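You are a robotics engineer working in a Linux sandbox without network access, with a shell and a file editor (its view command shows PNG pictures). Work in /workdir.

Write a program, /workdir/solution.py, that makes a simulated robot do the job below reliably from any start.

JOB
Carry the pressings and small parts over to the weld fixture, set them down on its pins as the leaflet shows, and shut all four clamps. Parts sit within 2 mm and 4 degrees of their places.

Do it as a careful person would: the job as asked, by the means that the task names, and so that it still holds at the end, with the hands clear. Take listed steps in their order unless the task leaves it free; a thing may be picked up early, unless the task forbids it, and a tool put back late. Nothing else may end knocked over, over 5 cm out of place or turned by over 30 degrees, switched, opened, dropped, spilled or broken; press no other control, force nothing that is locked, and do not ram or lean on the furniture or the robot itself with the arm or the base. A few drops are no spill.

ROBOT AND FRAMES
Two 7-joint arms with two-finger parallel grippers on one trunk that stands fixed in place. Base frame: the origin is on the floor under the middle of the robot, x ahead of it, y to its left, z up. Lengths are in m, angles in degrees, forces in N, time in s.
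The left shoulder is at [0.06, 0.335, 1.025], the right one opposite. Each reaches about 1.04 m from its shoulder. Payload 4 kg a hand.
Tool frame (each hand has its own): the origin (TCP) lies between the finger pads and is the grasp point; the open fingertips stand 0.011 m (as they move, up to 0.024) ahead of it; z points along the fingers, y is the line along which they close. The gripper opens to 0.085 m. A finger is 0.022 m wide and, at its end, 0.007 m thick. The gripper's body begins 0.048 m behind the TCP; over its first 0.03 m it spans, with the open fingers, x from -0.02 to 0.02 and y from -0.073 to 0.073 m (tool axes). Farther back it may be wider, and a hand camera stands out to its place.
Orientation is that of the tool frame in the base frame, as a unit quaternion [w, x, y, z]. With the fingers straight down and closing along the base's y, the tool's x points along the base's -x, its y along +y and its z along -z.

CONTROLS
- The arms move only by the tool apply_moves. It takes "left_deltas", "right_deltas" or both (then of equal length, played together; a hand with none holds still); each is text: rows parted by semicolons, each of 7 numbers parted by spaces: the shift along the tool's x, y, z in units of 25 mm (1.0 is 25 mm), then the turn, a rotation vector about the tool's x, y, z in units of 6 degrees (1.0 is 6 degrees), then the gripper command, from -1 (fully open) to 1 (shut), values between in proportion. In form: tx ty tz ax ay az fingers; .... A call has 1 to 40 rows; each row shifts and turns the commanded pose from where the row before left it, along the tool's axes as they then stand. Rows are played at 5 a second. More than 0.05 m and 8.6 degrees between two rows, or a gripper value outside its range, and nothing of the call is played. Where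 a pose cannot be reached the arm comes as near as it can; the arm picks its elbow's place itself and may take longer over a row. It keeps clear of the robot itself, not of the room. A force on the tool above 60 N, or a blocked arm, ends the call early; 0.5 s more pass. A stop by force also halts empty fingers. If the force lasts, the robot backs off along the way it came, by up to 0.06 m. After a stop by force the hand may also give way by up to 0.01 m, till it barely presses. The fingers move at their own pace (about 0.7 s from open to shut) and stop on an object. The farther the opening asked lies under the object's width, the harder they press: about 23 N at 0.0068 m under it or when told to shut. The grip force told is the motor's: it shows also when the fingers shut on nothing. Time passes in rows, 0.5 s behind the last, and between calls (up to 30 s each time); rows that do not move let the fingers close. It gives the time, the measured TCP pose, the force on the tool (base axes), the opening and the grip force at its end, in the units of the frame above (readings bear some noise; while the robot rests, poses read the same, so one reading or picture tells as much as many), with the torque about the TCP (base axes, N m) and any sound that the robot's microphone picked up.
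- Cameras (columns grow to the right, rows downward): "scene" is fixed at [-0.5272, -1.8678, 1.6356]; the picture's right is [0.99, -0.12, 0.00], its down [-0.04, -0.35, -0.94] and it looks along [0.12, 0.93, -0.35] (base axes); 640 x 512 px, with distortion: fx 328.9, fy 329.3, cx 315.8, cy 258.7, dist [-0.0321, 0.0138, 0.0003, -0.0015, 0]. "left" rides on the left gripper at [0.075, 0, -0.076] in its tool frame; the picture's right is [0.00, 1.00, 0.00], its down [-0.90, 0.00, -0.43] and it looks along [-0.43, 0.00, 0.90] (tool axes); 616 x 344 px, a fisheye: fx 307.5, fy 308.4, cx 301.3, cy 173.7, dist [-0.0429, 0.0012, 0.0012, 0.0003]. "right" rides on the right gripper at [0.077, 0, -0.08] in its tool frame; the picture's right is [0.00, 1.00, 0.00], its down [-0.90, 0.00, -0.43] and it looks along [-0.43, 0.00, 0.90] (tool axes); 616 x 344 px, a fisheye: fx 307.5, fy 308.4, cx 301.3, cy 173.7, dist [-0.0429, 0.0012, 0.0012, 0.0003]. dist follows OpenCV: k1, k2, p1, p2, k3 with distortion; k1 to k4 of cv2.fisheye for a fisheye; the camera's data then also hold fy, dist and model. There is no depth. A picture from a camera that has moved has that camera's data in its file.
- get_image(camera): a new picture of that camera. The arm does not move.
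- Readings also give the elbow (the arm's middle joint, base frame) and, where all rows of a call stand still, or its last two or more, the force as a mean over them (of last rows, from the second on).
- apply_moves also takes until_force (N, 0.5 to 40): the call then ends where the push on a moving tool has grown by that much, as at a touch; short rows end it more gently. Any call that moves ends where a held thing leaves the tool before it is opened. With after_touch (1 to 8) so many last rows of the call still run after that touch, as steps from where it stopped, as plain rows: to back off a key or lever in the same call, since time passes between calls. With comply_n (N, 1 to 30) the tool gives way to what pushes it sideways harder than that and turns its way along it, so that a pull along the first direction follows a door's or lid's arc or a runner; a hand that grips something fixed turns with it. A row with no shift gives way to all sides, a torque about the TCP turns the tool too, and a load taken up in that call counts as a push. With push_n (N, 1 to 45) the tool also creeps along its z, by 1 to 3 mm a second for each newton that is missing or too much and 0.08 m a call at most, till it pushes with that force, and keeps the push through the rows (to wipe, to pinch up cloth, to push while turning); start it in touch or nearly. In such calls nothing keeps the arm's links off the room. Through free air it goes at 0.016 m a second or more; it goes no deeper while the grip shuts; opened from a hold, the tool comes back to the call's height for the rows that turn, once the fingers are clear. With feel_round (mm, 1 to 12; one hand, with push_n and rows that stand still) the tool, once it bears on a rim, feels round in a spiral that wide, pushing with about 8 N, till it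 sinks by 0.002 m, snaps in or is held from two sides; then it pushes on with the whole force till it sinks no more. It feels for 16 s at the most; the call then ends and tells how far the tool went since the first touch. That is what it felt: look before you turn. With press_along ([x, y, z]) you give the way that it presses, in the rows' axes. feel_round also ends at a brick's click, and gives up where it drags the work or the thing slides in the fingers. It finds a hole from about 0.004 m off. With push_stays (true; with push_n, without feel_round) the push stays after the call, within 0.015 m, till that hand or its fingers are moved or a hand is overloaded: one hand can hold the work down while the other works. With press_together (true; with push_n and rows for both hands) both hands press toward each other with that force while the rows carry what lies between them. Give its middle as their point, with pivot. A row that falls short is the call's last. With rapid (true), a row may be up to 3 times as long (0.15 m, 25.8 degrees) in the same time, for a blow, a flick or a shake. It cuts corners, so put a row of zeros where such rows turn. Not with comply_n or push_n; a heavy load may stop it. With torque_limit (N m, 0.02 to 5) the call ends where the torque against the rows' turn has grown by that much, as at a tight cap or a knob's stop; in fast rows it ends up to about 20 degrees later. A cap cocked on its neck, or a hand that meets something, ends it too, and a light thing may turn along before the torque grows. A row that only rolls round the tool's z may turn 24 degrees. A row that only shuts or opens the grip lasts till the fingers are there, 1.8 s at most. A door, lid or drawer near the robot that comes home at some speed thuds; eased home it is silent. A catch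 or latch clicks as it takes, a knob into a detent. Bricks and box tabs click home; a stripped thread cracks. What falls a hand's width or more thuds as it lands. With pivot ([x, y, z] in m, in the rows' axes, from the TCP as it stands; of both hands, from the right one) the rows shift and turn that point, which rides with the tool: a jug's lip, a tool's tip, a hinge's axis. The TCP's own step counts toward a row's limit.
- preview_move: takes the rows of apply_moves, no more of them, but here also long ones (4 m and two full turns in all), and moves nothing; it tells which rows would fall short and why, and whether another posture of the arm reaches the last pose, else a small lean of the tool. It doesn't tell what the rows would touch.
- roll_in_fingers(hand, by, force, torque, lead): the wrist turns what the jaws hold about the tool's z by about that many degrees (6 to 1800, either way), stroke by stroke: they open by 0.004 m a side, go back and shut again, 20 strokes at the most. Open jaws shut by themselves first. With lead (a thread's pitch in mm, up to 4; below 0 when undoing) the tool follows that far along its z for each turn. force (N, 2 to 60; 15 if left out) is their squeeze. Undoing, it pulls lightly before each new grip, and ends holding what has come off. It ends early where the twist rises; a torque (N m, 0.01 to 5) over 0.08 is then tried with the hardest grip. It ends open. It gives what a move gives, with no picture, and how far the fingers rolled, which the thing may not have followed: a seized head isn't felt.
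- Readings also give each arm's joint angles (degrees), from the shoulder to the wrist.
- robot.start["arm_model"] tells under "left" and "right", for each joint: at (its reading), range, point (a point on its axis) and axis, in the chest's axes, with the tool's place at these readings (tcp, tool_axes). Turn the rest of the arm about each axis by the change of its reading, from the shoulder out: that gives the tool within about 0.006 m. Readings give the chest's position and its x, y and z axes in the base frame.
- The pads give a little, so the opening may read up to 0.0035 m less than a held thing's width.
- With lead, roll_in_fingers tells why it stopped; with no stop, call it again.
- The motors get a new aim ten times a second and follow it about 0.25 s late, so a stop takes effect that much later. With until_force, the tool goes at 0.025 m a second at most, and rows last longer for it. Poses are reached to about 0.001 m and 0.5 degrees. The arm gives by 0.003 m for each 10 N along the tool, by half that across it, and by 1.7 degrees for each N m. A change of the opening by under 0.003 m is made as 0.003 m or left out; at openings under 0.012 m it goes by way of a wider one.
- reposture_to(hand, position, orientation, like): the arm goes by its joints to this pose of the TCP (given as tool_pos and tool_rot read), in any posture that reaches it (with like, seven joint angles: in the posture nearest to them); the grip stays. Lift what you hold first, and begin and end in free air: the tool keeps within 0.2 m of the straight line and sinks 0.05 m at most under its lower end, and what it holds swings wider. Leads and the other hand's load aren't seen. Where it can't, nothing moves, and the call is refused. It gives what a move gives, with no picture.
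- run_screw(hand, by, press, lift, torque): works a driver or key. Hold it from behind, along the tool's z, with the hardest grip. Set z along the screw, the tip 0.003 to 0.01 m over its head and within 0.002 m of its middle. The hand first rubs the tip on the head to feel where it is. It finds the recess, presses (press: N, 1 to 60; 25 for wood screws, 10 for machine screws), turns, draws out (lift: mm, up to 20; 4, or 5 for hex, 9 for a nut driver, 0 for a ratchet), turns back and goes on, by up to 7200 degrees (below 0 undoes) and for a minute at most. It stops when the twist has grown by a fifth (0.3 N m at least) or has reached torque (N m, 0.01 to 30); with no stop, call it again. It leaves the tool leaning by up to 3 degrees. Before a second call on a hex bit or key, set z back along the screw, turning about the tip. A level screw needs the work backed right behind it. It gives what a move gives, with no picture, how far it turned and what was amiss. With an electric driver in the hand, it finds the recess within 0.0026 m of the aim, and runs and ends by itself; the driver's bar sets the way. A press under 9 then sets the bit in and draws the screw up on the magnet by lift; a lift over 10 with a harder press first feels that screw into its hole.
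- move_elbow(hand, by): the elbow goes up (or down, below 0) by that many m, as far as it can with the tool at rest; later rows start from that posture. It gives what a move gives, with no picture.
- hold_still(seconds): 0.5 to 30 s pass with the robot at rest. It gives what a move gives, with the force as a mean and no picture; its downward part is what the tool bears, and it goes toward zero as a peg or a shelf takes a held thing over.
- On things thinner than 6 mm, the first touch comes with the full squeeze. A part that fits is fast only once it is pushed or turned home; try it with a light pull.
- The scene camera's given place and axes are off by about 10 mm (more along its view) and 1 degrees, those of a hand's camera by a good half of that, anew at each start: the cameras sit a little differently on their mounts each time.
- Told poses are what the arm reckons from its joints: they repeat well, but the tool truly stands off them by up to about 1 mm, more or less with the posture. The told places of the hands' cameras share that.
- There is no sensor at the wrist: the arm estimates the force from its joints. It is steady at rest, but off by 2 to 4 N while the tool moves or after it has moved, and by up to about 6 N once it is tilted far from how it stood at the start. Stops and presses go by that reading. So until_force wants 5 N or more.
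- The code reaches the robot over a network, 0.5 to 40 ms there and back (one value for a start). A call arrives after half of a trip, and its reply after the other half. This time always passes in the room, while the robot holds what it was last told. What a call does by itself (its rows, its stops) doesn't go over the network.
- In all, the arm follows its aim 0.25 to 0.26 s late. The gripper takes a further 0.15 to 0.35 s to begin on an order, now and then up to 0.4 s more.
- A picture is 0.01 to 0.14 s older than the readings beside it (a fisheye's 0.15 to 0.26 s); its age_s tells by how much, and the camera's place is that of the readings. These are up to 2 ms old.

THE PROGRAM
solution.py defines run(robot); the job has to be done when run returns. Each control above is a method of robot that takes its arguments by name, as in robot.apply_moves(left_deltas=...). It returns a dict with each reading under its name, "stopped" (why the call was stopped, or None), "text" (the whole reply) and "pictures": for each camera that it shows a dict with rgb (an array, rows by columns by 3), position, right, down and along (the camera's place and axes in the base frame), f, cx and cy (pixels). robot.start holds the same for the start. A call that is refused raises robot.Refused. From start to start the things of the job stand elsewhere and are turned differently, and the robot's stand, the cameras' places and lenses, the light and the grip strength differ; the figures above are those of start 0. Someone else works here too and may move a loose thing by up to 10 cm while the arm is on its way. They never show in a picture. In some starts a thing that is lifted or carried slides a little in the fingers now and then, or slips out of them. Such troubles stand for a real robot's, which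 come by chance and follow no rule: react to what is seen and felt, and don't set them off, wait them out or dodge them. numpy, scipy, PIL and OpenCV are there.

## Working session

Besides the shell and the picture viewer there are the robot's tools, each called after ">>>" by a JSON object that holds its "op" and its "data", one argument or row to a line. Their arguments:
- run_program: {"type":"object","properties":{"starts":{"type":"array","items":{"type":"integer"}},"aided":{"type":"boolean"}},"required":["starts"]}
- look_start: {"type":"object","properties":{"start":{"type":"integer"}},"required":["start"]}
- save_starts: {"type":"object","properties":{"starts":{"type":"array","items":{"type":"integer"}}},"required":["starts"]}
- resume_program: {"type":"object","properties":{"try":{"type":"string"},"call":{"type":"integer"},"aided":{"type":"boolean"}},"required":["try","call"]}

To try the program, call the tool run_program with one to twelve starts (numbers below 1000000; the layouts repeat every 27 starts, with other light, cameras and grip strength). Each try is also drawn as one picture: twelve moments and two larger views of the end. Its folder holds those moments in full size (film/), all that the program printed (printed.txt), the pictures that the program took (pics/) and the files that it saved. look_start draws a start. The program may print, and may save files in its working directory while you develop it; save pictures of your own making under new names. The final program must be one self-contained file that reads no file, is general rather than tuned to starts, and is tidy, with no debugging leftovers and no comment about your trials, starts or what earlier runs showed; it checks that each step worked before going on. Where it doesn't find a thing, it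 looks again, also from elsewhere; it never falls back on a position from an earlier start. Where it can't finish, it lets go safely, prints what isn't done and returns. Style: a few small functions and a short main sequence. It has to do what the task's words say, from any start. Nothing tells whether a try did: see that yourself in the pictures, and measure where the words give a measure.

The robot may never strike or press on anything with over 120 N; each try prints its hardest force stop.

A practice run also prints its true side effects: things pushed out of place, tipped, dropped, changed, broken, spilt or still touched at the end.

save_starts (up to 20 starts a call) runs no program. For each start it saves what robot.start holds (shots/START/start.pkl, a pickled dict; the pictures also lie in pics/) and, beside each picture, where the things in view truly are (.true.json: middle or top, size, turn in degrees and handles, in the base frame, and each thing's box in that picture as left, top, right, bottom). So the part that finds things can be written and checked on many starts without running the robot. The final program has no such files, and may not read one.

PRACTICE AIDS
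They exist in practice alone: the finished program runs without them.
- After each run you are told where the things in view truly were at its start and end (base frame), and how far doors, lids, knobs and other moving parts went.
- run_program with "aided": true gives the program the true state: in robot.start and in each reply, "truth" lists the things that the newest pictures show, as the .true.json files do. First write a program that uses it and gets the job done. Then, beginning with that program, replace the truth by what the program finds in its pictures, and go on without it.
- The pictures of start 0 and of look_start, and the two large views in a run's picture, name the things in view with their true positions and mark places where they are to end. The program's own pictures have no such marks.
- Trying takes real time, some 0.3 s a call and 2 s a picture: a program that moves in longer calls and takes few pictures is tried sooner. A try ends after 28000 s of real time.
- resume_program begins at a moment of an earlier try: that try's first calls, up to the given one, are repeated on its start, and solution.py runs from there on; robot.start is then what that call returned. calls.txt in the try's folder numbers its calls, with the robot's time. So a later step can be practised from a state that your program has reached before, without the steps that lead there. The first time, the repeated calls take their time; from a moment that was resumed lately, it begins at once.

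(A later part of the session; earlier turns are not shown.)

```bash
cd /workdir && cat src/50_plans.py src/60_bench.py
```

```text
# ---------------------------------------------------------------- planning

TRAVEL = BENCH + 170
NONE = np.inf, None
Plan = namedtuple('Plan', 'arm hold start approach lift goal lower retreat')


def best_of(trial, options):
    """The cheapest of the options (cost, *arguments), as (cost, result); trial gives their further cost and result."""
    best = NONE
    for cost, *arguments in sorted(options, key=lambda option: option[0]):
        if cost > best[0] - .5:
            break
        more, result = trial(*arguments)
        best = (cost + more, result) if cost + more < best[0] else best
    return best


class Room:
    """What stands in a hand's way: things as (shape, pose), the bench, and the leaflet's slope as a frame."""

    def __init__(self, things, slope):
        points = np.vstack([put(pose, shape.skin) for shape, pose in things])
        self.tree, self.slope = cKDTree(points, balanced_tree=False), inv(slope)

    def gap(self, balls, poses):
        centres = np.array([put(pose, balls[:, :3]) for pose in poses])
        gaps = np.minimum(centres[..., 2] - BENCH, put(self.slope, centres)[..., 2])
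        for group in (balls[:, 3] < 12, balls[:, 3] >= 12):
            near = self.tree.query(centres[:, group], distance_upper_bound=balls[group, 3].max(initial=0) + 7)[0]
            gaps[:, group] = np.minimum(gaps[:, group], near)
        return (gaps - balls[:, 3]).min()

    def risk(self, balls, poses):
        gap = self.gap(balls, poses)
        return max(0, 6 - gap) ** 2 / 3 if gap > -1 else np.inf

    def brush(self, points, poses):
        """A cost for a load's points that come nearer to something than they were at first."""
        gaps = self.tree.query(np.array([put(pose, points) for pose in poses]), distance_upper_bound=6)[0].min(1)
        return max(0, min(gaps[0], 5) - gaps.min()) ** 2 * 1.5

    def is_free(self, shape, pose):
        return np.isinf(self.tree.query(put(pose, shape.points), distance_upper_bound=28)[0]).all()


def rolled(arm, tool, pivot, limit, margin=8.):
    """The tool's pose, rolled about a point as little as the arm's reach needs, or None."""
    axis = np.cross(tool[:3, 1], (0, 0, 1))
    for angle in sorted(np.arange(-int(limit), int(limit) + 1), key=abs):
        pose = shift(*pivot) @ turn(*axis * angle) @ shift(*-pivot) @ tool
        if arm.reaches(pose, margin):
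            return pose
    return None


def rise(arm, tool, pivot, offset, roll):
    """The way from a tool pose by an offset, up to a pause (over the pins, if on them) and on to the travel height."""
    height = pivot[2] + offset[2]
    pause = max(height + 15, BENCH + PIN_TIP + 11) if pivot[2] > BENCH + 35 else height + 45
    moves = [shift(*offset) @ shift(z=z - height) for z in (height, pause, TRAVEL)]
    way = [rolled(arm, move @ tool, put(move, pivot), roll * more) for move, more in zip(moves, (1, 1.3, 1.6))]
    return None if any(pose is None for pose in way) else [tool] + way


def way_out(room, arm, tool, pivot, opening, offsets, roll, load=None):
    """The best way up from a tool pose for a hand, and for a load given as points in the tool frame."""
    def trial(offset):
        way = rise(arm, tool, pivot, offset, roll)
        if way is None:
            return NONE
        path = path_through(way, 8)
        risk = room.risk(hand_balls(opening), path)
        if load is not None and risk < np.inf:
            risk += room.brush(load, [tool] + path_through(way, 4))
        return risk, way
    risk = room.risk(hand_balls(opening), [tool])
    more, way = best_of(trial, offsets) if risk < np.inf else NONE
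    return max(risk, more), way


def finger_offsets(tool):
    """(cost, offset) of the ways by which open fingers leave a part: up, back along the fingers, or low and back."""
    back = np.cross(tool[:3, 1], (0, 0, 1))
    return [(0, np.zeros(3)), (1, -55 * tool[:3, 2]), (3, 45 * back + (0, 0, 12))]


def load_offsets(tool):
    aside = [(3 + far / 30, put(turn(z=a), (far, 0, 8))) for far in (25, 50, 90) for a in range(0, 360, 45)]
    return finger_offsets(tool) + aside


def alike(pose, period):
    return [pose @ turn(z=angle) for angle in range(0, 360, period)]


def stations(arm, places, hold, roll, drops):
    """(cost, part pose, tool pose) for each of the places (cost, part pose) that an arm reaches with a hold."""
    for cost, pose in places:
        level = pose @ hold.pose
        if arm.strain(level) < np.inf and level[2, 2] < -.3:
            for drop in drops:
                tool = rolled(arm, shift(z=drop) @ level, pose[:3, 3] + (0, 0, drop), roll)
                if tool is not None:
                    yield cost + arm.strain(tool) + np.linalg.norm(between(tool, level)[3:]) + drop / 2, pose, tool


def prospects(arms, part, holds, goals, places):
    """For each place, about what it would cost to bring a part from there to one of the goals."""
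    def least(arm, hold, poses):
        return min((station[0] for station in stations(arm, poses, hold, part.kind.roll, [0])), default=np.inf)

    endings = sorted(((hold.cost + least(arm, hold, goals), arm, hold) for arm in arms for hold in holds), key=lambda e: e[0])
    return [best_of(lambda arm, hold: (least(arm, hold, [(0, pose) for pose in alike(place, part.lie.period)]), None), endings)[0]
            for place in places]


def plan_move(room, arms, part, holds, goals):
    """The best way to bring a part to one of the goals (cost, pose) in one of the holds, as (cost, Plan)."""
    shape, roll = part.lie.shape, part.kind.roll

    def trial(arm, hold):
        def pick(pose, tool):
            cost, approach = way_out(room, arm, tool, pose[:3, 3], hold.wide, finger_offsets(tool), roll)
            if approach is None:
                return NONE
            load = put(inv(tool) @ pose, shape.points[::2])
            more, lift = way_out(room, arm, tool, pose[:3, 3], hold.width, load_offsets(tool), roll, load)
            return max(cost, more), (pose, approach, lift)

        def place(pose, tool):
            cost, lower = way_out(room, arm, tool, shape.foot(pose), hold.width, finger_offsets(tool)[:1], roll)
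            if lower is None:
                return NONE
            more, retreat = way_out(room, arm, tool, shape.foot(pose), hold.wide, finger_offsets(tool), roll)
            return max(cost, more), (pose, lower, retreat)

        cost, picked = best_of(pick, stations(arm, [(0, pose) for pose in alike(part.pose, part.lie.period)], hold, roll, [0]))
        more, placed = best_of(place, stations(arm, goals, hold, roll, (0, 3, 6, 9))) if picked else NONE
        return (cost + more, Plan(arm, hold, *picked, *placed)) if placed else NONE

    return best_of(trial, [(hold.cost + arm.parked + part.doubt(arm, hold), arm, hold) for arm in arms for hold in holds])


def plan_clamp(room, arms, hinge, angle):
    """The best (arm, approach, swing, retreat) to take a lever by its handle's sides and raise it."""
    def trial(arm, facing, first, last):
        swing = [shift(*put(hinge @ turn(y=-a), (0, 0, 68))) @ lean(heading(hinge[:3, 0]) + 90 - 90 * facing, facing * tilt)
                 @ shift(z=12 - fingertip(17)) for a, tilt in np.linspace((angle, first), (-1, last), 13)]
        strain = max(arm.strain(pose) if arm.reaches(pose, 8) else np.inf for pose in swing)
        if strain == np.inf:
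            return NONE
        (cost, approach), (more, retreat) = (
            way_out(room, arm, pose, put(pose, (0, 0, 25)) - (0, 0, 10), 36, finger_offsets(pose), 0) for pose in (swing[0], swing[-1]))
        return strain + max(cost, more, room.risk(hand_balls(17), swing)), (arm, approach, swing, retreat)

    return best_of(trial, [((60 - first + last) / 10 + arm.parked, arm, facing, first, last) for arm in arms
                           for facing in SIDES for first in range(-10, 61, 10) for last in range(max(first - 60, -50), first + 1, 10)
                           if min(facing * first, facing * last) >= -10])[1]


# ---------------------------------------------------------------- what stands on the bench

SPOTS = [(-130, 430), (50, 450), (60, 230), (-130, 220), (-130, 0), (-130, -220), (60, -230), (50, -450), (-130, -430)]
FAINT, FOUND, SURE = .36, .44, .56
Sighting = namedtuple('Sighting', 'merit pose lie')


class Unfinished(Exception):
    pass


class Part:
    def __init__(self, kind):
        self.kind, self.lie, self.pose, self.seat, self.last_seen = kind, kind.lies[0], None, None, None
        self.tried, self.misjudged = [], []

    def is_upright(self):
        return self.lie is self.kind.lies[0]

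    def lose(self):
        self.pose, self.last_seen = None, self.pose[:3, 3]

    def doubt(self, arm, hold):
        """A cost for a hold like one that has not brought this part to its seat."""
        return sum(5 / (1 + strides(hold.pose, plan.hold.pose, 10) / 2) for plan in self.tried if plan.arm is arm)

    def trust(self, lie):
        """A bonus for a lie, less where the fingers have found the part not to lie so."""
        return .02 * (lie is self.kind.lies[0]) - .1 * sum(lie is other for other in self.misjudged)


def levelled(pose):
    """A pose that lies about level on the bench or on a rack, made exactly so."""
    for z in (BENCH, BENCH + RACK_TOP):
        if tilt_of(pose) < 2 and abs(pose[2, 3] - z) < 4:
            return shift(*pose[:2, 3], z) @ turn(z=heading(pose[:3, 0]))
    return pose


def paint_search(views, frame, half, yaws):
    return Ground(views, warm_patches, frame, half, 3, 270).search(paint_template, yaws, 1, 0)[0]


class Bench:
    """The fixture, its levers and the parts as last seen, and the arms that work on them."""

    def __init__(self, robot):
        readings = dict(robot.start)
        self.all_arms = [Arm(robot, name, readings) for name in ('left', 'right')]
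        self.arms, self.fixture = self.all_arms, None
        self.parts = [Part(kind) for kind in KINDS for _ in kind.seats]
        self.levers = dict.fromkeys(CLAMPS, LEVER_OPEN)

    def things(self, *without):
        """(shape, pose) of all that is known, but for some parts, levers or shapes."""
        things = [(FIXTURE, FIXTURE, self.fixture), (RACKS, RACKS, self.fixture)]
        things += [(clamp, LEVER, self.fixture @ lever_pose(clamp, angle)) for clamp, angle in self.levers.items()]
        things += [(part, part.lie.shape, part.pose) for part in self.parts if part.pose is not None]
        return [(shape, pose) for key, shape, pose in things if key not in without]

    def room(self, without):
        """The leaflet leans back from a line behind the plate, or behind the part that is to be taken."""
        foot = 110.
        if without in self.parts:
            foot = max(foot, put(inv(self.fixture) @ without.pose, without.lie.shape.corners)[:, 0].max() + 10)
        return Room(self.things(without), self.fixture @ shift(x=foot) @ turn(y=-54))

    def use(self, arm):
        """Parks all arms but one, or all for None."""
        for other in self.all_arms:
            if not other.parked and (other is not arm or arm.is_wound_up()):
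                other.park()
        if arm is not None and arm.parked:
            arm.unpark()

    def spots(self):
        return [put(self.fixture, (x, y, 10)) for x, y in SPOTS]

    def nearest_arm(self, point):
        return min(self.arms, key=lambda arm: np.linalg.norm(point - arm.shoulder))

    def look_at(self, point, distance=290, arm=None, **how):
        """A list of one view of a point, or of none if it is out of reach."""
        arm = arm or self.nearest_arm(point)
        pose = arm.viewpoint(point, distance, **how)
        if pose is None:
            return []
        self.use(arm)
        arm.asked = 85.
        arm.sweep(pose)
        return [arm.look()]

    def calibrate(self, arm, first):
        """Solves the fixture's pose together with the mount of an arm's camera. Gives the views."""
        views = []
        for swings in ((0, -40, 40), (-20, 20), (-55, 55)):
            for swing in swings:
                views += self.look_at(put(self.fixture, (0, 0, 40)), 280, arm, swing=swing, roll=.9 * swing, least_tilt=35)
            arm.mount[:] = 0
            pose = paint_search(views, self.fixture, (60, 60), np.arange(-8, 8.1, 1))[1]
            for seen, reaches in ((views, (14, 12, 10, 8, 6, 5, 4, 3)), (views + [first], (6, 4, 3, 2, 2))):
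                pose, agreed = fit(FIXTURE, pose, seen, (8, 8, 0, 0, 0, 2), self.things(FIXTURE), reaches,
                                   mount_slack=(6, 6, 10, .7, .7, .7))
            if agreed > .45:
                for _ in range(2):
                    fit(OPEN_PADS, shift(), [view.of_hand() for view in views], (0,) * 6, mount_slack=(20, 20, 30, 0, 0, 0))
                    pose = fit(FIXTURE, pose, views, (8, 8, 2, 0, 0, 2), self.things(FIXTURE), mount_slack=(0, 0, 0, .7, .7, .7))[0]
                self.fixture = pose
                return views
        raise Unfinished('the fixture was not found')

    def explore(self):
        """Finds the fixture, calibrates the hand cameras on it and looks for the parts."""
        first = {arm: arm.look() for arm in self.arms}
        self.fixture = paint_search(list(first.values()), shift(550, 0, BENCH), (450, 850), np.arange(-90, 91, 2.5))[1]
        self.use(None)
        self.arms = [arm for arm in self.arms if any(self.nearest_arm(spot) is arm for spot in self.spots())]
        views = []
        for arm in self.arms[::-1]:
            views += self.calibrate(arm, first[arm])
            views += [view for spot in self.spots()[::-arm.side] if self.nearest_arm(spot) is arm for view in self.look_at(spot)]
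        ground = self.ground(views)
        for part in self.parts:
            seen = self.match(ground, part, part.lie, ())
            part.pose = seen.pose if seen.merit > FOUND else None

    def refit(self, part, pose, views, slack):
        """A part's pose and agreement from the views that show it best."""
        shape, covers = part.lie.shape, self.things(part)
        points = put(pose, shape.skin[::len(shape.skin) // 150])
        shown = [view.shows(points, covers) for view in views]
        worth = np.array([len(k) ** 2 / np.linalg.norm(view.pose[:3, 3] - pose[:3, 3]) ** 3 * (len(k) > len(points) / 5)
                          for view, k in zip(views, shown)])
        if not worth.any():
            return pose, np.nan
        first = worth.argmax()
        best = [k for k in np.argsort(-worth) if views[k].mount is views[first].mount and worth[k] > worth[first] / 4][:3]
        pose, agreed = fit(shape, pose, [views[k] for k in best], slack, covers)
        if len(best) > 1:
            each = [fit(shape, pose, [views[k]], (1, 1, 0, 0, 0, 0), covers, (3, 2)) for k in best]
            each = [agreed - .15 * max(0, np.linalg.norm(own - pose) - 1.2) for own, agreed in each]
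            agreed = np.average(np.nan_to_num(each), weights=worth[best])
        warm = warmth(views[first].sample(views[first].project(points[shown[first]])[None])).mean()
        return pose, agreed - .3 * (part.kind.warm and warm < .12)

    def taken(self, pose, part):
        """Whether a part at a pose would lie in something else."""
        points = put(pose, part.lie.shape.points)
        inside = np.any([shape.holds(put(inv(at), points)) for shape, at in self.things(part)], 0)
        return inside.mean() > .15 or any(
            np.linalg.norm(put(other.pose, other.lie.shape.points).mean(0) - points.mean(0)) < 14
            for other in self.parts if other.pose is not None and other.seat is None)

    def ground(self, views, near=None):
        """The edges that the views show all over the bench, or near a point."""
        if near is None:
            return Ground(views, edge_directions, self.fixture @ shift(x=-20), (220, 580), 2, 170)
        return Ground(views, edge_directions, shift(*near[:2], BENCH), (30, 30), 2, 170)

    def match(self, ground, part, lie, but):
        """The best Sighting of a part in a lie, but for those at some other sightings."""
        best, part.lie, size = Sighting(FAINT, None, lie), lie, np.ptp(lie.shape.corners, axis=0).max()
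        slack = (5, 5, 8, 5, 5, 5) if part.kind.rests is ON_RACK else (5, 5, 0, 0, 0, 5)
        for rest in part.kind.rests:
            yaws = np.arange(0, lie.period, min(15, 600 / size))
            for score, guess in ground.search(edge_template(lie.shape, rest), yaws, 3 if size > 100 else 14, 15):
                if score < best.merit - .2 or self.taken(guess @ rest, part) or any(
                        np.linalg.norm((guess - other.pose)[:2, 3]) < 25 for other in but):
                    continue
                for mistaken in (0, 90)[:1 + (40 < size < 60)]:
                    pose, agreed = self.refit(part, guess @ rest @ turn(z=mistaken), ground.views, slack)
                    if (score + agreed) / 2 > best.merit:
                        best = Sighting((score + agreed) / 2, levelled(pose), lie)
            if best.merit > SURE:
                break
        return best

    def search(self, ground, part, but=()):
        """The best Sighting of a part in any lie. Where they look alike, upright is the likeliest."""
        sightings = [self.match(ground, part, lie, but) for lie in part.kind.lies]
        return max(sightings, key=lambda seen: (seen.pose is not None) * (seen.merit + part.trust(seen.lie)))

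    def inspect(self, part, seen):
        """A sighting as it turns out from close by."""
        views = [view for swing in (-45, 0, 45) for view in self.look_at(seen.pose[:3, 3], swing=swing, least_tilt=45)]
        closer = self.search(self.ground(views, seen.pose[:3, 3]), part)
        return seen._replace(merit=0) if closer.pose is None else closer

    def seek(self, part, least=FOUND):
        """Looks for a part where it was last, then all over the bench, then from other sides. True if it is found."""
        rounds = [(least, [(spot, swing) for spot in self.spots()]) for swing in (0, 45, -45)]
        if part.last_seen is not None:
            rounds.insert(0, (SURE, [(np.r_[part.last_seen[:2], BENCH + 10], swing) for swing in (-40, 40)]))
        views, inspected = [], []
        for enough, looks in rounds:
            views += [view for spot, swing in looks for view in self.look_at(spot, swing=swing, least_tilt=25 + abs(swing) // 4)]
            ground = self.ground(views)
            for _ in range(3):
                seen = self.search(ground, part, inspected)
                inspected += [] if seen.pose is None else [self.inspect(part, seen)]
                if seen.pose is None or inspected[-1].merit > SURE:
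                    break
            best = max(inspected, key=lambda seen: seen.merit, default=seen)
            if best.merit > enough:
                _, part.pose, part.lie = best
                return True
        return False

    def fixture_in(self, view):
        """The fixture's pose as one view has it, which is where that hand has to go."""
        pose, agreed = fit(FIXTURE, self.fixture, [view], (2, 2, .3, .1, .1, .3), self.things(FIXTURE), (5, 3, 2, 2))
        return pose if agreed > .3 else self.fixture

    def see_lever(self, clamp, view):
        """Measures a lever's angle as the one at which its handle covers most red and least else. False if it isn't seen."""
        hinge, angles = self.fixture_in(view) @ CLAMPS[clamp], np.arange(0, LEVER_OPEN + 1, 2.5)
        red = redness(view.smooth)
        covered = [red[view.inside(put(hinge @ turn(y=-angle), LEVER.solids[0].points)) & view.clear > 0] for angle in angles]
        best = np.argmax([(pixels - .4).sum() for pixels in covered])
        seen = len(covered[best]) > 100 and covered[best].mean() > .6
        if seen:
            self.levers[clamp] = angles[best] if angles[best] < LEVER_OPEN - 15 else LEVER_OPEN
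        return seen
```

```bash
cd /workdir && cat src/70_job.py dev/dbg.py dev/brief.sh dev/story.py
```

```text
# ---------------------------------------------------------------- the job

ATTEMPTS, SHUT = 12, 10
LAY_BYS = [(x, s * y) for x, y in ((-165, 0), (-165, 30), (-160, 230), (-160, 290), (-90, 260), (-160, 370), (-160, 450),
                                   (-110, 510), (0, 520), (0, 300)) for s in SIDES]


def lay_bys(bench, room, part, landing):
    """The free places on the bench for a part that is set down in the pose landing, turned any way."""
    shape, period = part.lie.shape, part.lie.period if part.is_upright() else 360
    places = [bench.fixture @ shift(x, y) @ turn(z=yaw) @ landing for x, y in LAY_BYS for yaw in range(0, period, 45)]
    return [place for place in places if room.is_free(shape, place)
            and put(inv(bench.fixture) @ place, shape.corners)[:, 0].min() > BENCH_EDGE + 20]


def choose_plan(bench, part, seat):
    """A plan to a seat and that seat, or a plan to a lay-by and None: to right the part, or to take it anew there."""
    room, lie, arms = bench.room(part), part.lie, bench.arms
    if part.is_upright():
        holds, goals = lie.holds, alike(bench.fixture @ part.kind.seats[seat], lie.period)
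    else:
        holds, goals, seat = lie.turns, lay_bys(bench, room, part, lie.righted), None
    goals = [(0, goal) for goal in goals]
    cost, plan = plan_move(room, arms, part, holds, goals)
    if cost > 18:
        places = [place for place in lay_bys(bench, room, part, shift()) if np.linalg.norm(place - part.pose) > 60]
        detour, other = plan_move(room, arms, part, lie.holds, list(zip(prospects(arms, part, holds, goals, places), places)))
        if detour + 10 < cost:
            return other, None
    return plan, seat


def measure(bench, part, view):
    """The pose in which a loose part best fits a view, near to where it was, and its agreement."""
    slack = np.r_[4, 4, [.2 * (tilt_of(part.pose) > 1)] * 3, 5 * (part.lie.period > 15)]
    best = bench.refit(part, part.pose, [view], slack)
    for offset in ((4, 0), (-4, 0), (0, 4), (0, -4)) if best[1] < .6 else ():
        other = bench.refit(part, shift(*offset) @ part.pose, [view], slack)
        best = other if other[1] > best[1] + .08 else best
    return best


def close_in(bench, part, plan):
    """Comes down over a part and measures it. Gives the plan set to it, or None if the part isn't where it was."""
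    arm, part.pose = plan.arm, plan.start
    bench.use(arm)
    arm.asked = 85.
    for k, move in ((3, arm.sweep), (2, arm.go)):
        pose, agreed = measure(bench, part, arm.look()) if move(plan.approach[k]) else (None, 0)
        if agreed < .22:
            arm.climb(plan.approach)
            return None
        fix, part.pose, arm.asked = pose @ inv(part.pose), pose, plan.hold.wide
        plan = plan._replace(start=pose, approach=[fix @ p for p in plan.approach], lift=[fix @ p for p in plan.lift])
    return plan


def pick_up(part, plan):
    """Takes a part and lifts it to the travel height. True if it is in the hand then."""
    arm = plan.arm
    if not arm.feel(*plan.approach[2::-1]):
        return False
    arm.grip(0)
    if not arm.holds(plan.hold.width):
        part.misjudged.append(part.lie)
        return False
    return arm.feel(*plan.lift[1:3], force=20) and arm.go(plan.lift[3]) and arm.is_loaded()


def set_down(plan, down, up):
    """Lowers what the hand may hold along one way, till it touches, lets go and leaves along another."""
    arm = plan.arm
    arm.grip(arm.asked)
    if arm.is_loaded():
        arm.feel(*(pose for pose in down[::-1] if pose[2, 3] < arm.tool[2, 3] - 1))
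    arm.grip(plan.hold.wide)
    arm.climb(up)


def see_in_hand(part, plan, view):
    """A carried part's pose in the tool frame. It can have slid and tipped only between the pads."""
    hold = inv(plan.start) @ plan.lift[0]
    grasp = view.tool @ inv(hold) @ shift(*put(hold, (0, 0, 15))) @ turn(z=heading(hold[:3, 1]) - 90)
    best, enough = view.tool @ inv(hold), .3
    slack = .5, .4, .7, .5 * (plan.hold.width < 3), .5, 0
    for sag, pitch, droop in ((0, 0, 0), (5, 0, 0), (0, 8, 0), (0, -8, 0), (0, 16, 0), (0, -16, 0), (10, 0, 0), (0, 0, 6), (0, 0, -6)):
        guess = grasp @ shift(z=-sag) @ turn(droop, pitch) @ inv(grasp) @ view.tool @ inv(hold)
        pose, agreed = fit(part.lie.shape, guess, [view], slack, reaches=(9, 6, 4, 3, 2), about=grasp)
        if agreed > enough:
            best, enough = pose, agreed + .12
        enough = max(enough, .4)
        if enough > .62:
            break
    return inv(view.tool) @ best


def lower(bench, part, plan):
    """Lines a held part up over its pins and lowers it. Gives its seat as that hand's camera has it, or None."""
    arm, fix, held = plan.arm, shift(), inv(plan.lift[0]) @ plan.start

    def tool_at(k, aside=0.):
        pose = shift(*aside * np.cross(arm.tool[:3, 1], (0, 0, 1))) @ fix @ plan.lower[k] @ inv(plan.hold.pose)
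        tool = rolled(arm, pose @ inv(held), pose[:3, 3], part.kind.roll + 3, 0)
        return pose @ inv(held) if tool is None else tool

    for aside in (0, 0, 2.5, -2.5):
        for k, move in ((3, arm.sweep), (2, arm.go), (2, arm.go)):
            if not (move(tool_at(k)) and arm.is_loaded()):
                return None
            view = arm.look()
            held, fix = see_in_hand(part, plan, view), bench.fixture_in(view) @ inv(bench.fixture)
            part.pose = arm.tool @ held
            if k == 2 and np.linalg.norm(between(arm.tool, tool_at(2)) / (1, 1, 1, .7, .7, .7)) < 2:
                break
        arm.feel(tool_at(2, aside), tool_at(0, aside))
        if arm.tool[2, 3] < tool_at(0)[2, 3] + 15 or not arm.feel(tool_at(2, aside), force=25) and not arm.is_loaded():
            return fix @ plan.goal
    return None


def let_go(bench, part, plan, goal):
    """Opens the hand, draws it up and tells whether the part is seen to sit at its goal."""
    arm = plan.arm
    arm.grip(plan.hold.wide)
    arm.go(*(shift(*(arm.tool - plan.retreat[0])[:3, 3]) @ pose for pose in plan.retreat[1:3]))
    views = [arm.look()]
    arm.climb(plan.retreat)
    for swing in (35, -35, None):
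        pose, agreed = bench.refit(part, goal, views, (.3, .3, .6, .3, .3, .5))
        miss = between(goal, pose)
        if agreed > .25 and np.hypot(*miss[:2]) < 2.5 and abs(miss[2]) < 4 and np.hypot(*miss[3:5]) < 5:
            return True
        views = bench.look_at(goal[:3, 3], 220, arm, swing=swing, least_tilt=50) if swing else []
    return False


def fetch(bench, part, plan):
    """Gets a part into the hand. Gives the plan set to where it lay, or None."""
    plan = close_in(bench, part, plan)
    if plan is None or pick_up(part, plan):
        return plan
    return set_down(plan, plan.lift, plan.approach)


def put_back(part, plan):
    """Draws the hand up, and takes what it still holds back to where it lay."""
    arm = plan.arm
    arm.go(shift(z=max(0, plan.lower[3][2, 3] - arm.tool[2, 3])) @ arm.tool)
    if arm.is_loaded():
        arm.sweep(plan.lift[3]) or arm.detour(plan.lift[3])
        set_down(plan, plan.lift, plan.approach)
        part.pose = plan.start


def carry(bench, part, plan, seated):
    """One try at a plan, which ends with the hand empty and clear. True if the part sits on its pins then."""
    part.tried.append(plan)
    plan = fetch(bench, part, plan)
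    goal = lower(bench, part, plan) if plan and seated else None
    if goal is not None:
        felt, part.pose = plan.arm.is_loaded(), plan.goal
        if not let_go(bench, part, plan, goal):
            part.lose()
            if not felt or bench.seek(part, SURE):
                return False
        part.pose, part.lie = plan.goal, part.kind.lies[0]
        return True
    if plan and not seated and plan.arm.sweep(plan.lower[3]) and plan.arm.is_loaded():
        set_down(plan, plan.lower, plan.retreat)
        part.pose = plan.goal
        part.tried.clear()
    elif plan:
        put_back(part, plan)
    part.lose()
    return False


def assemble(bench, kind):
    """Sets the parts of a kind down on their seats."""
    parts = [part for part in bench.parts if part.kind is kind]
    for _ in range(ATTEMPTS * len(parts)):
        loose = [part for part in parts if part.seat is None]
        if not all(part.pose is not None or bench.seek(part) for part in loose):
            raise Unfinished(f'a {kind.name} was not found')
        part = max(loose, key=lambda part: put(inv(bench.fixture), part.pose[:3, 3])[1])
        plan, seat = choose_plan(bench, part, min(set(range(len(parts))) - {part.seat for part in parts}))
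        if plan is None:
            part.lose()
        elif carry(bench, part, plan, seat is not None):
            part.seat = seat
        if all(part.seat is not None for part in parts):
            return
    raise Unfinished(f'a {kind.name} could not be set down')


def raise_lever(bench, clamp, arm, approach, swing, retreat):
    """Takes a clamp's lever by its handle and swings it up, unless it is seen to stand elsewhere than was planned."""
    angle = bench.levers[clamp]
    bench.use(arm)
    arm.asked = 85.
    view = arm.look() if arm.sweep(approach[3]) else None
    if view is None or bench.see_lever(clamp, view) and abs(bench.levers[clamp] - angle) > 10:
        return
    fix, arm.asked = bench.fixture_in(view) @ inv(bench.fixture), 36.
    if arm.go(fix @ approach[2]) and arm.feel(fix @ approach[1], fix @ approach[0]):
        arm.grip(0)
        arm.feel(*(fix @ pose for pose in swing[1:]), force=35)
    arm.grip(36.)
    at_end = np.linalg.norm(arm.tool - swing[-1]) < 15
    arm.climb([fix @ pose for pose in retreat] if at_end else [shift(z=TRAVEL + 30 - arm.tool[2, 3]) @ arm.tool])
    arm.grip(85.)


def shut(bench, clamp):
    """Raises a clamp's lever until it is seen to stand upright."""
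    for _ in range(4):
        hinge = bench.fixture @ CLAMPS[clamp]
        plan = plan_clamp(bench.room(clamp), bench.arms, hinge, bench.levers[clamp])
        if plan is None:
            break
        raise_lever(bench, clamp, *plan)
        from_aside = (view for swing in (40, -40) for view in bench.look_at(put(hinge, (0, 0, 40)), arm=plan[0], swing=swing))
        if any(bench.see_lever(clamp, view) for view in chain([plan[0].look()], from_aside)) and bench.levers[clamp] < SHUT:
            return
    raise Unfinished(f'the {clamp} clamp could not be shut')


def run(robot):
    bench = Bench(robot)
    try:
        bench.explore()
        for kind in KINDS:
            assemble(bench, kind)
        for clamp in CLAMPS:
            shut(bench, clamp)
    except (Unfinished, robot.Refused) as reason:
        left = [part.kind.name for part in bench.parts if part.seat is None]
        left += [f'{clamp} clamp' for clamp, angle in bench.levers.items() if angle >= SHUT]
        print(f'Stopped ({reason}). Not done: {", ".join(left)}.')
    bench.use(None)


# ---- development tracing (not part of the final program)
import pickle as _pickle, time as _time, sys as _sys
np.set_printoptions(precision=2, suppress=True, linewidth=200, legacy='1.25')
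_T0 = _time.time(); _SHOTS = []; _CLOCK = [0]; _B = []; _LOG = open('trace.txt', 'w')
def _say(*a): print('[%5.1f %4d]' % (_CLOCK[0], _time.time() - _T0), *a, file=_LOG, flush=True)
def _who(n=2):
    f = _sys._getframe(n); out = []
    while f and len(out) < 2:
        if not f.f_code.co_name.startswith(('_', '<')) and f.f_code.co_name not in ('go', 'feel', 'play'): out.append(f.f_code.co_name)
        f = f.f_back
    return '<'.join(out)
def _loc(p):
    if not _B or _B[0].fixture is None: return p[:3, 3].round(1)
    q = inv(_B[0].fixture) @ p; return '%s yaw %.1f tilt %.1f' % (q[:3, 3].round(1), heading(q[:3, 0]), tilt_of(q))
_init = Bench.__init__
def _binit(self, robot): _init(self, robot); _B[:] = [self]
Bench.__init__ = _binit
_NOW = [None]; _K = {'black cross member': 'cross member', 'black floor pressing': 'floor pressing', 'coppered weld nut': 'weld nut', 'gold crush tube': 'crush tube', 'silver reinforcement channel': 'channel', 'silver seat bracket': 'seat bracket'}
def _true(t):
    if not t or _NOW[0] is None: return ''
    t = t['things'] if isinstance(t, dict) else t
    return 'TRUE ' + '; '.join('%s yaw %s tilt %s' % (put(inv(_B[0].fixture), np.array(x['centre']) * 1000).round(1), x.get('yaw'), x.get('tilt')) for x in t if _K.get(x['name']) == _NOW[0])
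def _look(self):
    self.readings.update(self.robot.hold_still(seconds=.5))
    self.aim = self.tool; _r = self.robot.get_image(camera=self.name)
    pic = dict(_r['pictures'][self.name]); pic['truth'] = _r.get('truth'); v = View(pic, self.mount, self.tool, self.opening)
    pic['cam'] = self.name; pic['tag'] = _who(); pic['mount'] = self.mount.copy()
    pic['read'] = {k: x for k, x in self.readings.items() if k not in ('pictures', 'text', 'truth', 'arm_model')}
    if _B: pic['state'] = dict(fixture=_B[0].fixture, levers=dict(_B[0].levers), parts=[(p.kind.name, p.pose, p.seat) for p in _B[0].parts])
    pic['rgb'] = cv2.imencode('.png', pic['rgb'])[1]
    v.number = len(_SHOTS); _SHOTS.append(0)
    with open('shots.pkl', 'ab') as f: _pickle.dump(pic, f)
    _say('look #%d' % v.number, self.name, pic['tag'], _true(pic['truth'])); return v
Arm.look = _look
_play = Arm.play
def _dplay(self, poses, **o):
    ok = _play(self, poses, **o); _CLOCK[0] = self.readings['clock']
    _say('  move', _who(), len(poses), o or '', '' if ok else 'FAIL %s' % (str(self.readings['stopped'])[:90] if self.readings['stopped'] else 'REACH'), 'err', between(poses[-1], self.tool).round(1), 'F', self.read('contact_force'), 'w %.1f' % self.opening, 'at', put(inv(_B[0].fixture), self.tool[:3, 3]).round() if _B[0].fixture is not None else '', 'q', self.read('joint angles').round().astype(int),
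         'SOUND ' + str(self.readings.get('sound')) if self.readings.get('sound') else '')
    return ok
Arm.play = _dplay
_rep = Arm.reposture
def _drep(self, pose):
    ok = _rep(self, pose); _CLOCK[0] = self.readings['clock']; _say('  reposture', self.name, _who(), ok, self.read('joint angles').round().astype(int)); return ok
Arm.reposture = _drep
_fit = fit; _FITS = open('fits.pkl', 'wb')
_NAMES = {id(globals()[n]): n for n in ('OPEN_PADS', 'FIXTURE', 'LEVER', 'FLOOR', 'CHANNEL', 'TUBE', 'CROSS', 'BRACKET', 'NUT')}
for _k in KINDS:
    for _n, _l in enumerate(_k.lies[1:]): _NAMES[id(_l.shape)] = _NAMES[id(_k.lies[0].shape)] + str(_n + 1); globals()[_NAMES[id(_l.shape)]] = _l.shape
def fit(shape, pose, views, *a, **k):
    out, q = _fit(shape, pose, views, *a, **k); who = _who()
    if 'match' not in who:
        _say('    fit', _NAMES[id(shape)], who, 'q %.2f' % q, 'moved', between(pose, out).round(1), _loc(out), views[0].mount if 'mount_slack' in k else '')
        _pickle.dump((_NAMES[id(shape)], who, [v.number for v in views], pose, out, q), _FITS); _FITS.flush()
    return out, q
_match = Bench.match
def _dmatch(self, ground, part, lie, but):
    seen = _match(self, ground, part, lie, but); _NOW[0] = part.kind.name if 'explore' not in _who() else None
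    if seen.pose is not None or 'explore' in _who():
        _say('  match', _who(), _NAMES[id(lie.shape)], '%.2f' % seen.merit, None if seen.pose is None else _loc(seen.pose))
        if seen.pose is not None: _pickle.dump((_NAMES[id(lie.shape)], 'match', [ground.views[-1].number], seen.pose, seen.pose, seen.merit), _FITS); _FITS.flush()
    return seen
Bench.match = _dmatch
_seek = Bench.seek
def _dseek(self, part, *a):
    _NOW[0] = part.kind.name; _say('SEEK', part.kind.name); ok = _seek(self, part, *a)
    _say('SOUGHT', part.kind.name, ok, *((_NAMES[id(part.lie.shape)], _loc(part.pose)) if ok else ())); return ok
Bench.seek = _dseek
_lever = Bench.see_lever
def _dlever(self, clamp, view):
    ok = _lever(self, clamp, view); _say('  lever', clamp, ok, '%.1f' % self.levers[clamp]); return ok
Bench.see_lever = _dlever
_hand = see_in_hand
def see_in_hand(part, plan, view):
    held = _hand(part, plan, view); _say('  in hand', _loc(view.tool @ held), 'slid', between(inv(plan.lift[0]) @ plan.start, held).round(1))
    _pickle.dump((_NAMES[id(part.lie.shape)], 'held', [view.number], view.tool @ inv(plan.lift[0]) @ plan.start, view.tool @ held, 2), _FITS); _FITS.flush(); return held
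_plan = plan_move
def plan_move(room, arms, part, holds, goals):
    c, p = _plan(room, arms, part, holds, goals); _NOW[0] = part.kind.name
    _say('PLAN', _NAMES[id(part.lie.shape)], _loc(part.pose), 'cost %.1f' % c, *(() if p is None else (p.arm.name, 'w', p.hold.width, 'tilt %.0f' % (180 - tilt_of(p.hold.pose)), 'twist %.0f %.0f' % (p.arm.twist(p.lift[0]), p.arm.twist(p.lower[0])),
         'to', _loc(p.lower[0] @ inv(p.hold.pose)), 'out', (p.approach[1] - p.approach[0])[:3, 3].round(), (p.lift[1] - p.lift[0])[:3, 3].round())))
    return c, p
_print = print
def print(*a, **k):
    if 'file' not in k: _print('>>>', *a, file=_LOG, flush=True)
    _print(*a, **k)
#!/bin/bash
# brief.sh run : the trace without routine lines
grep -v "fit FIXTURE" runs/$1/trace.txt | sed -E 's/ q \[[^]]*\]//; s/stopped in row ([0-9]+) .*force on the tool changed.* err/TOUCH row \1 err/; s/\{.until_force.: ([0-9]+)\}/uf\1/; s/^\[ *([0-9.]+) +[0-9]+\]/\1/; s/<(carry|assemble|run)//; s/  +/ /g; s/\[ /[/g; s/ \]/]/g'
"""one line for each try at a part"""
import sys,re,subprocess
def story(run):
    txt=subprocess.run(['/workdir/dev/brief.sh',run],capture_output=True,text=True).stdout.split('\n'); out=[]; true=''; cur=''; name=''
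    for l in txt:
        if 'TRUE' in l:
            t=[x for x in l.split('TRUE')[1].split(';') if x.strip() and float(re.search(r'(\S+)\]',x)[1])<45]
            true=';'.join(re.sub(r'\.\d','',x).replace(' yaw ',' y').replace(' tilt ',' t').strip() for x in t) or true
            n=re.search(r'#(\d+)',l)[1]
        if ' PLAN ' in l:
            m=re.search(r'PLAN (\S+) \[(\S+) (\S+) .*?yaw (\S+) .*cost (\S+)(?: (\w)\w+ w (\S+) tilt (\S+) .*to \[(\S+) (\S+) (\S+)\])?',l)
            s='%s %.0f,%.0f y%.0f c%s'%(m[1],float(m[2]),float(m[3]),float(m[4]),m[5])+(' %s w%s t%s>%.0f,%.0f'%(m[6],m[7],m[8],float(m[9]),float(m[10])) if m[6] else '')
            cur+=('\n%s '%l.split()[0] if not cur.endswith('|') else '')+s+'|'
        elif 'grip<pick_up' in l: cur+=' W'+re.search(r' w (\S+)',l)[1]
        elif 'FAIL' in l: cur+=' FAIL:'+l.split()[2].split('<')[0]+':'+('touch' if 'TOUCH' in l else 'left' if 'left the tool' in l else 'reach' if 'REACH' in l else 'other')
        elif 'DROP' in l: cur+=' DROP '+l.split()[-1]
        elif 'SOUGHT' in l:
            m=re.search(r'True (\S+) \[(\S+) (\S+) .*yaw (\S+)',l); cur+=' => #%s '%n+('%s %.0f,%.0f y%.0f'%(m[1],float(m[2]),float(m[3]),float(m[4])) if m else 'NOT FOUND')+' (%s) TRUE %s'%(' '.join(ms[-4:]),true); true=''
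        elif 'SEEK' in l: ms=[]; true=''
        elif 'match search<inspect' in l: ms.append(re.sub(r'[A-Z]','',l.split()[3])+':'+l.split()[4][1:])
        elif '>>>' in l: cur+=' '+l[:60]
    lines=[x for x in cur.split('\n') if '=>' in x or 'FAIL' in x or '>>>' in x or 'ALL' in sys.argv]
    print('==',run); print('\n'.join(lines))
for r in sys.argv[1:]:
    if r!='ALL': story(r)
```

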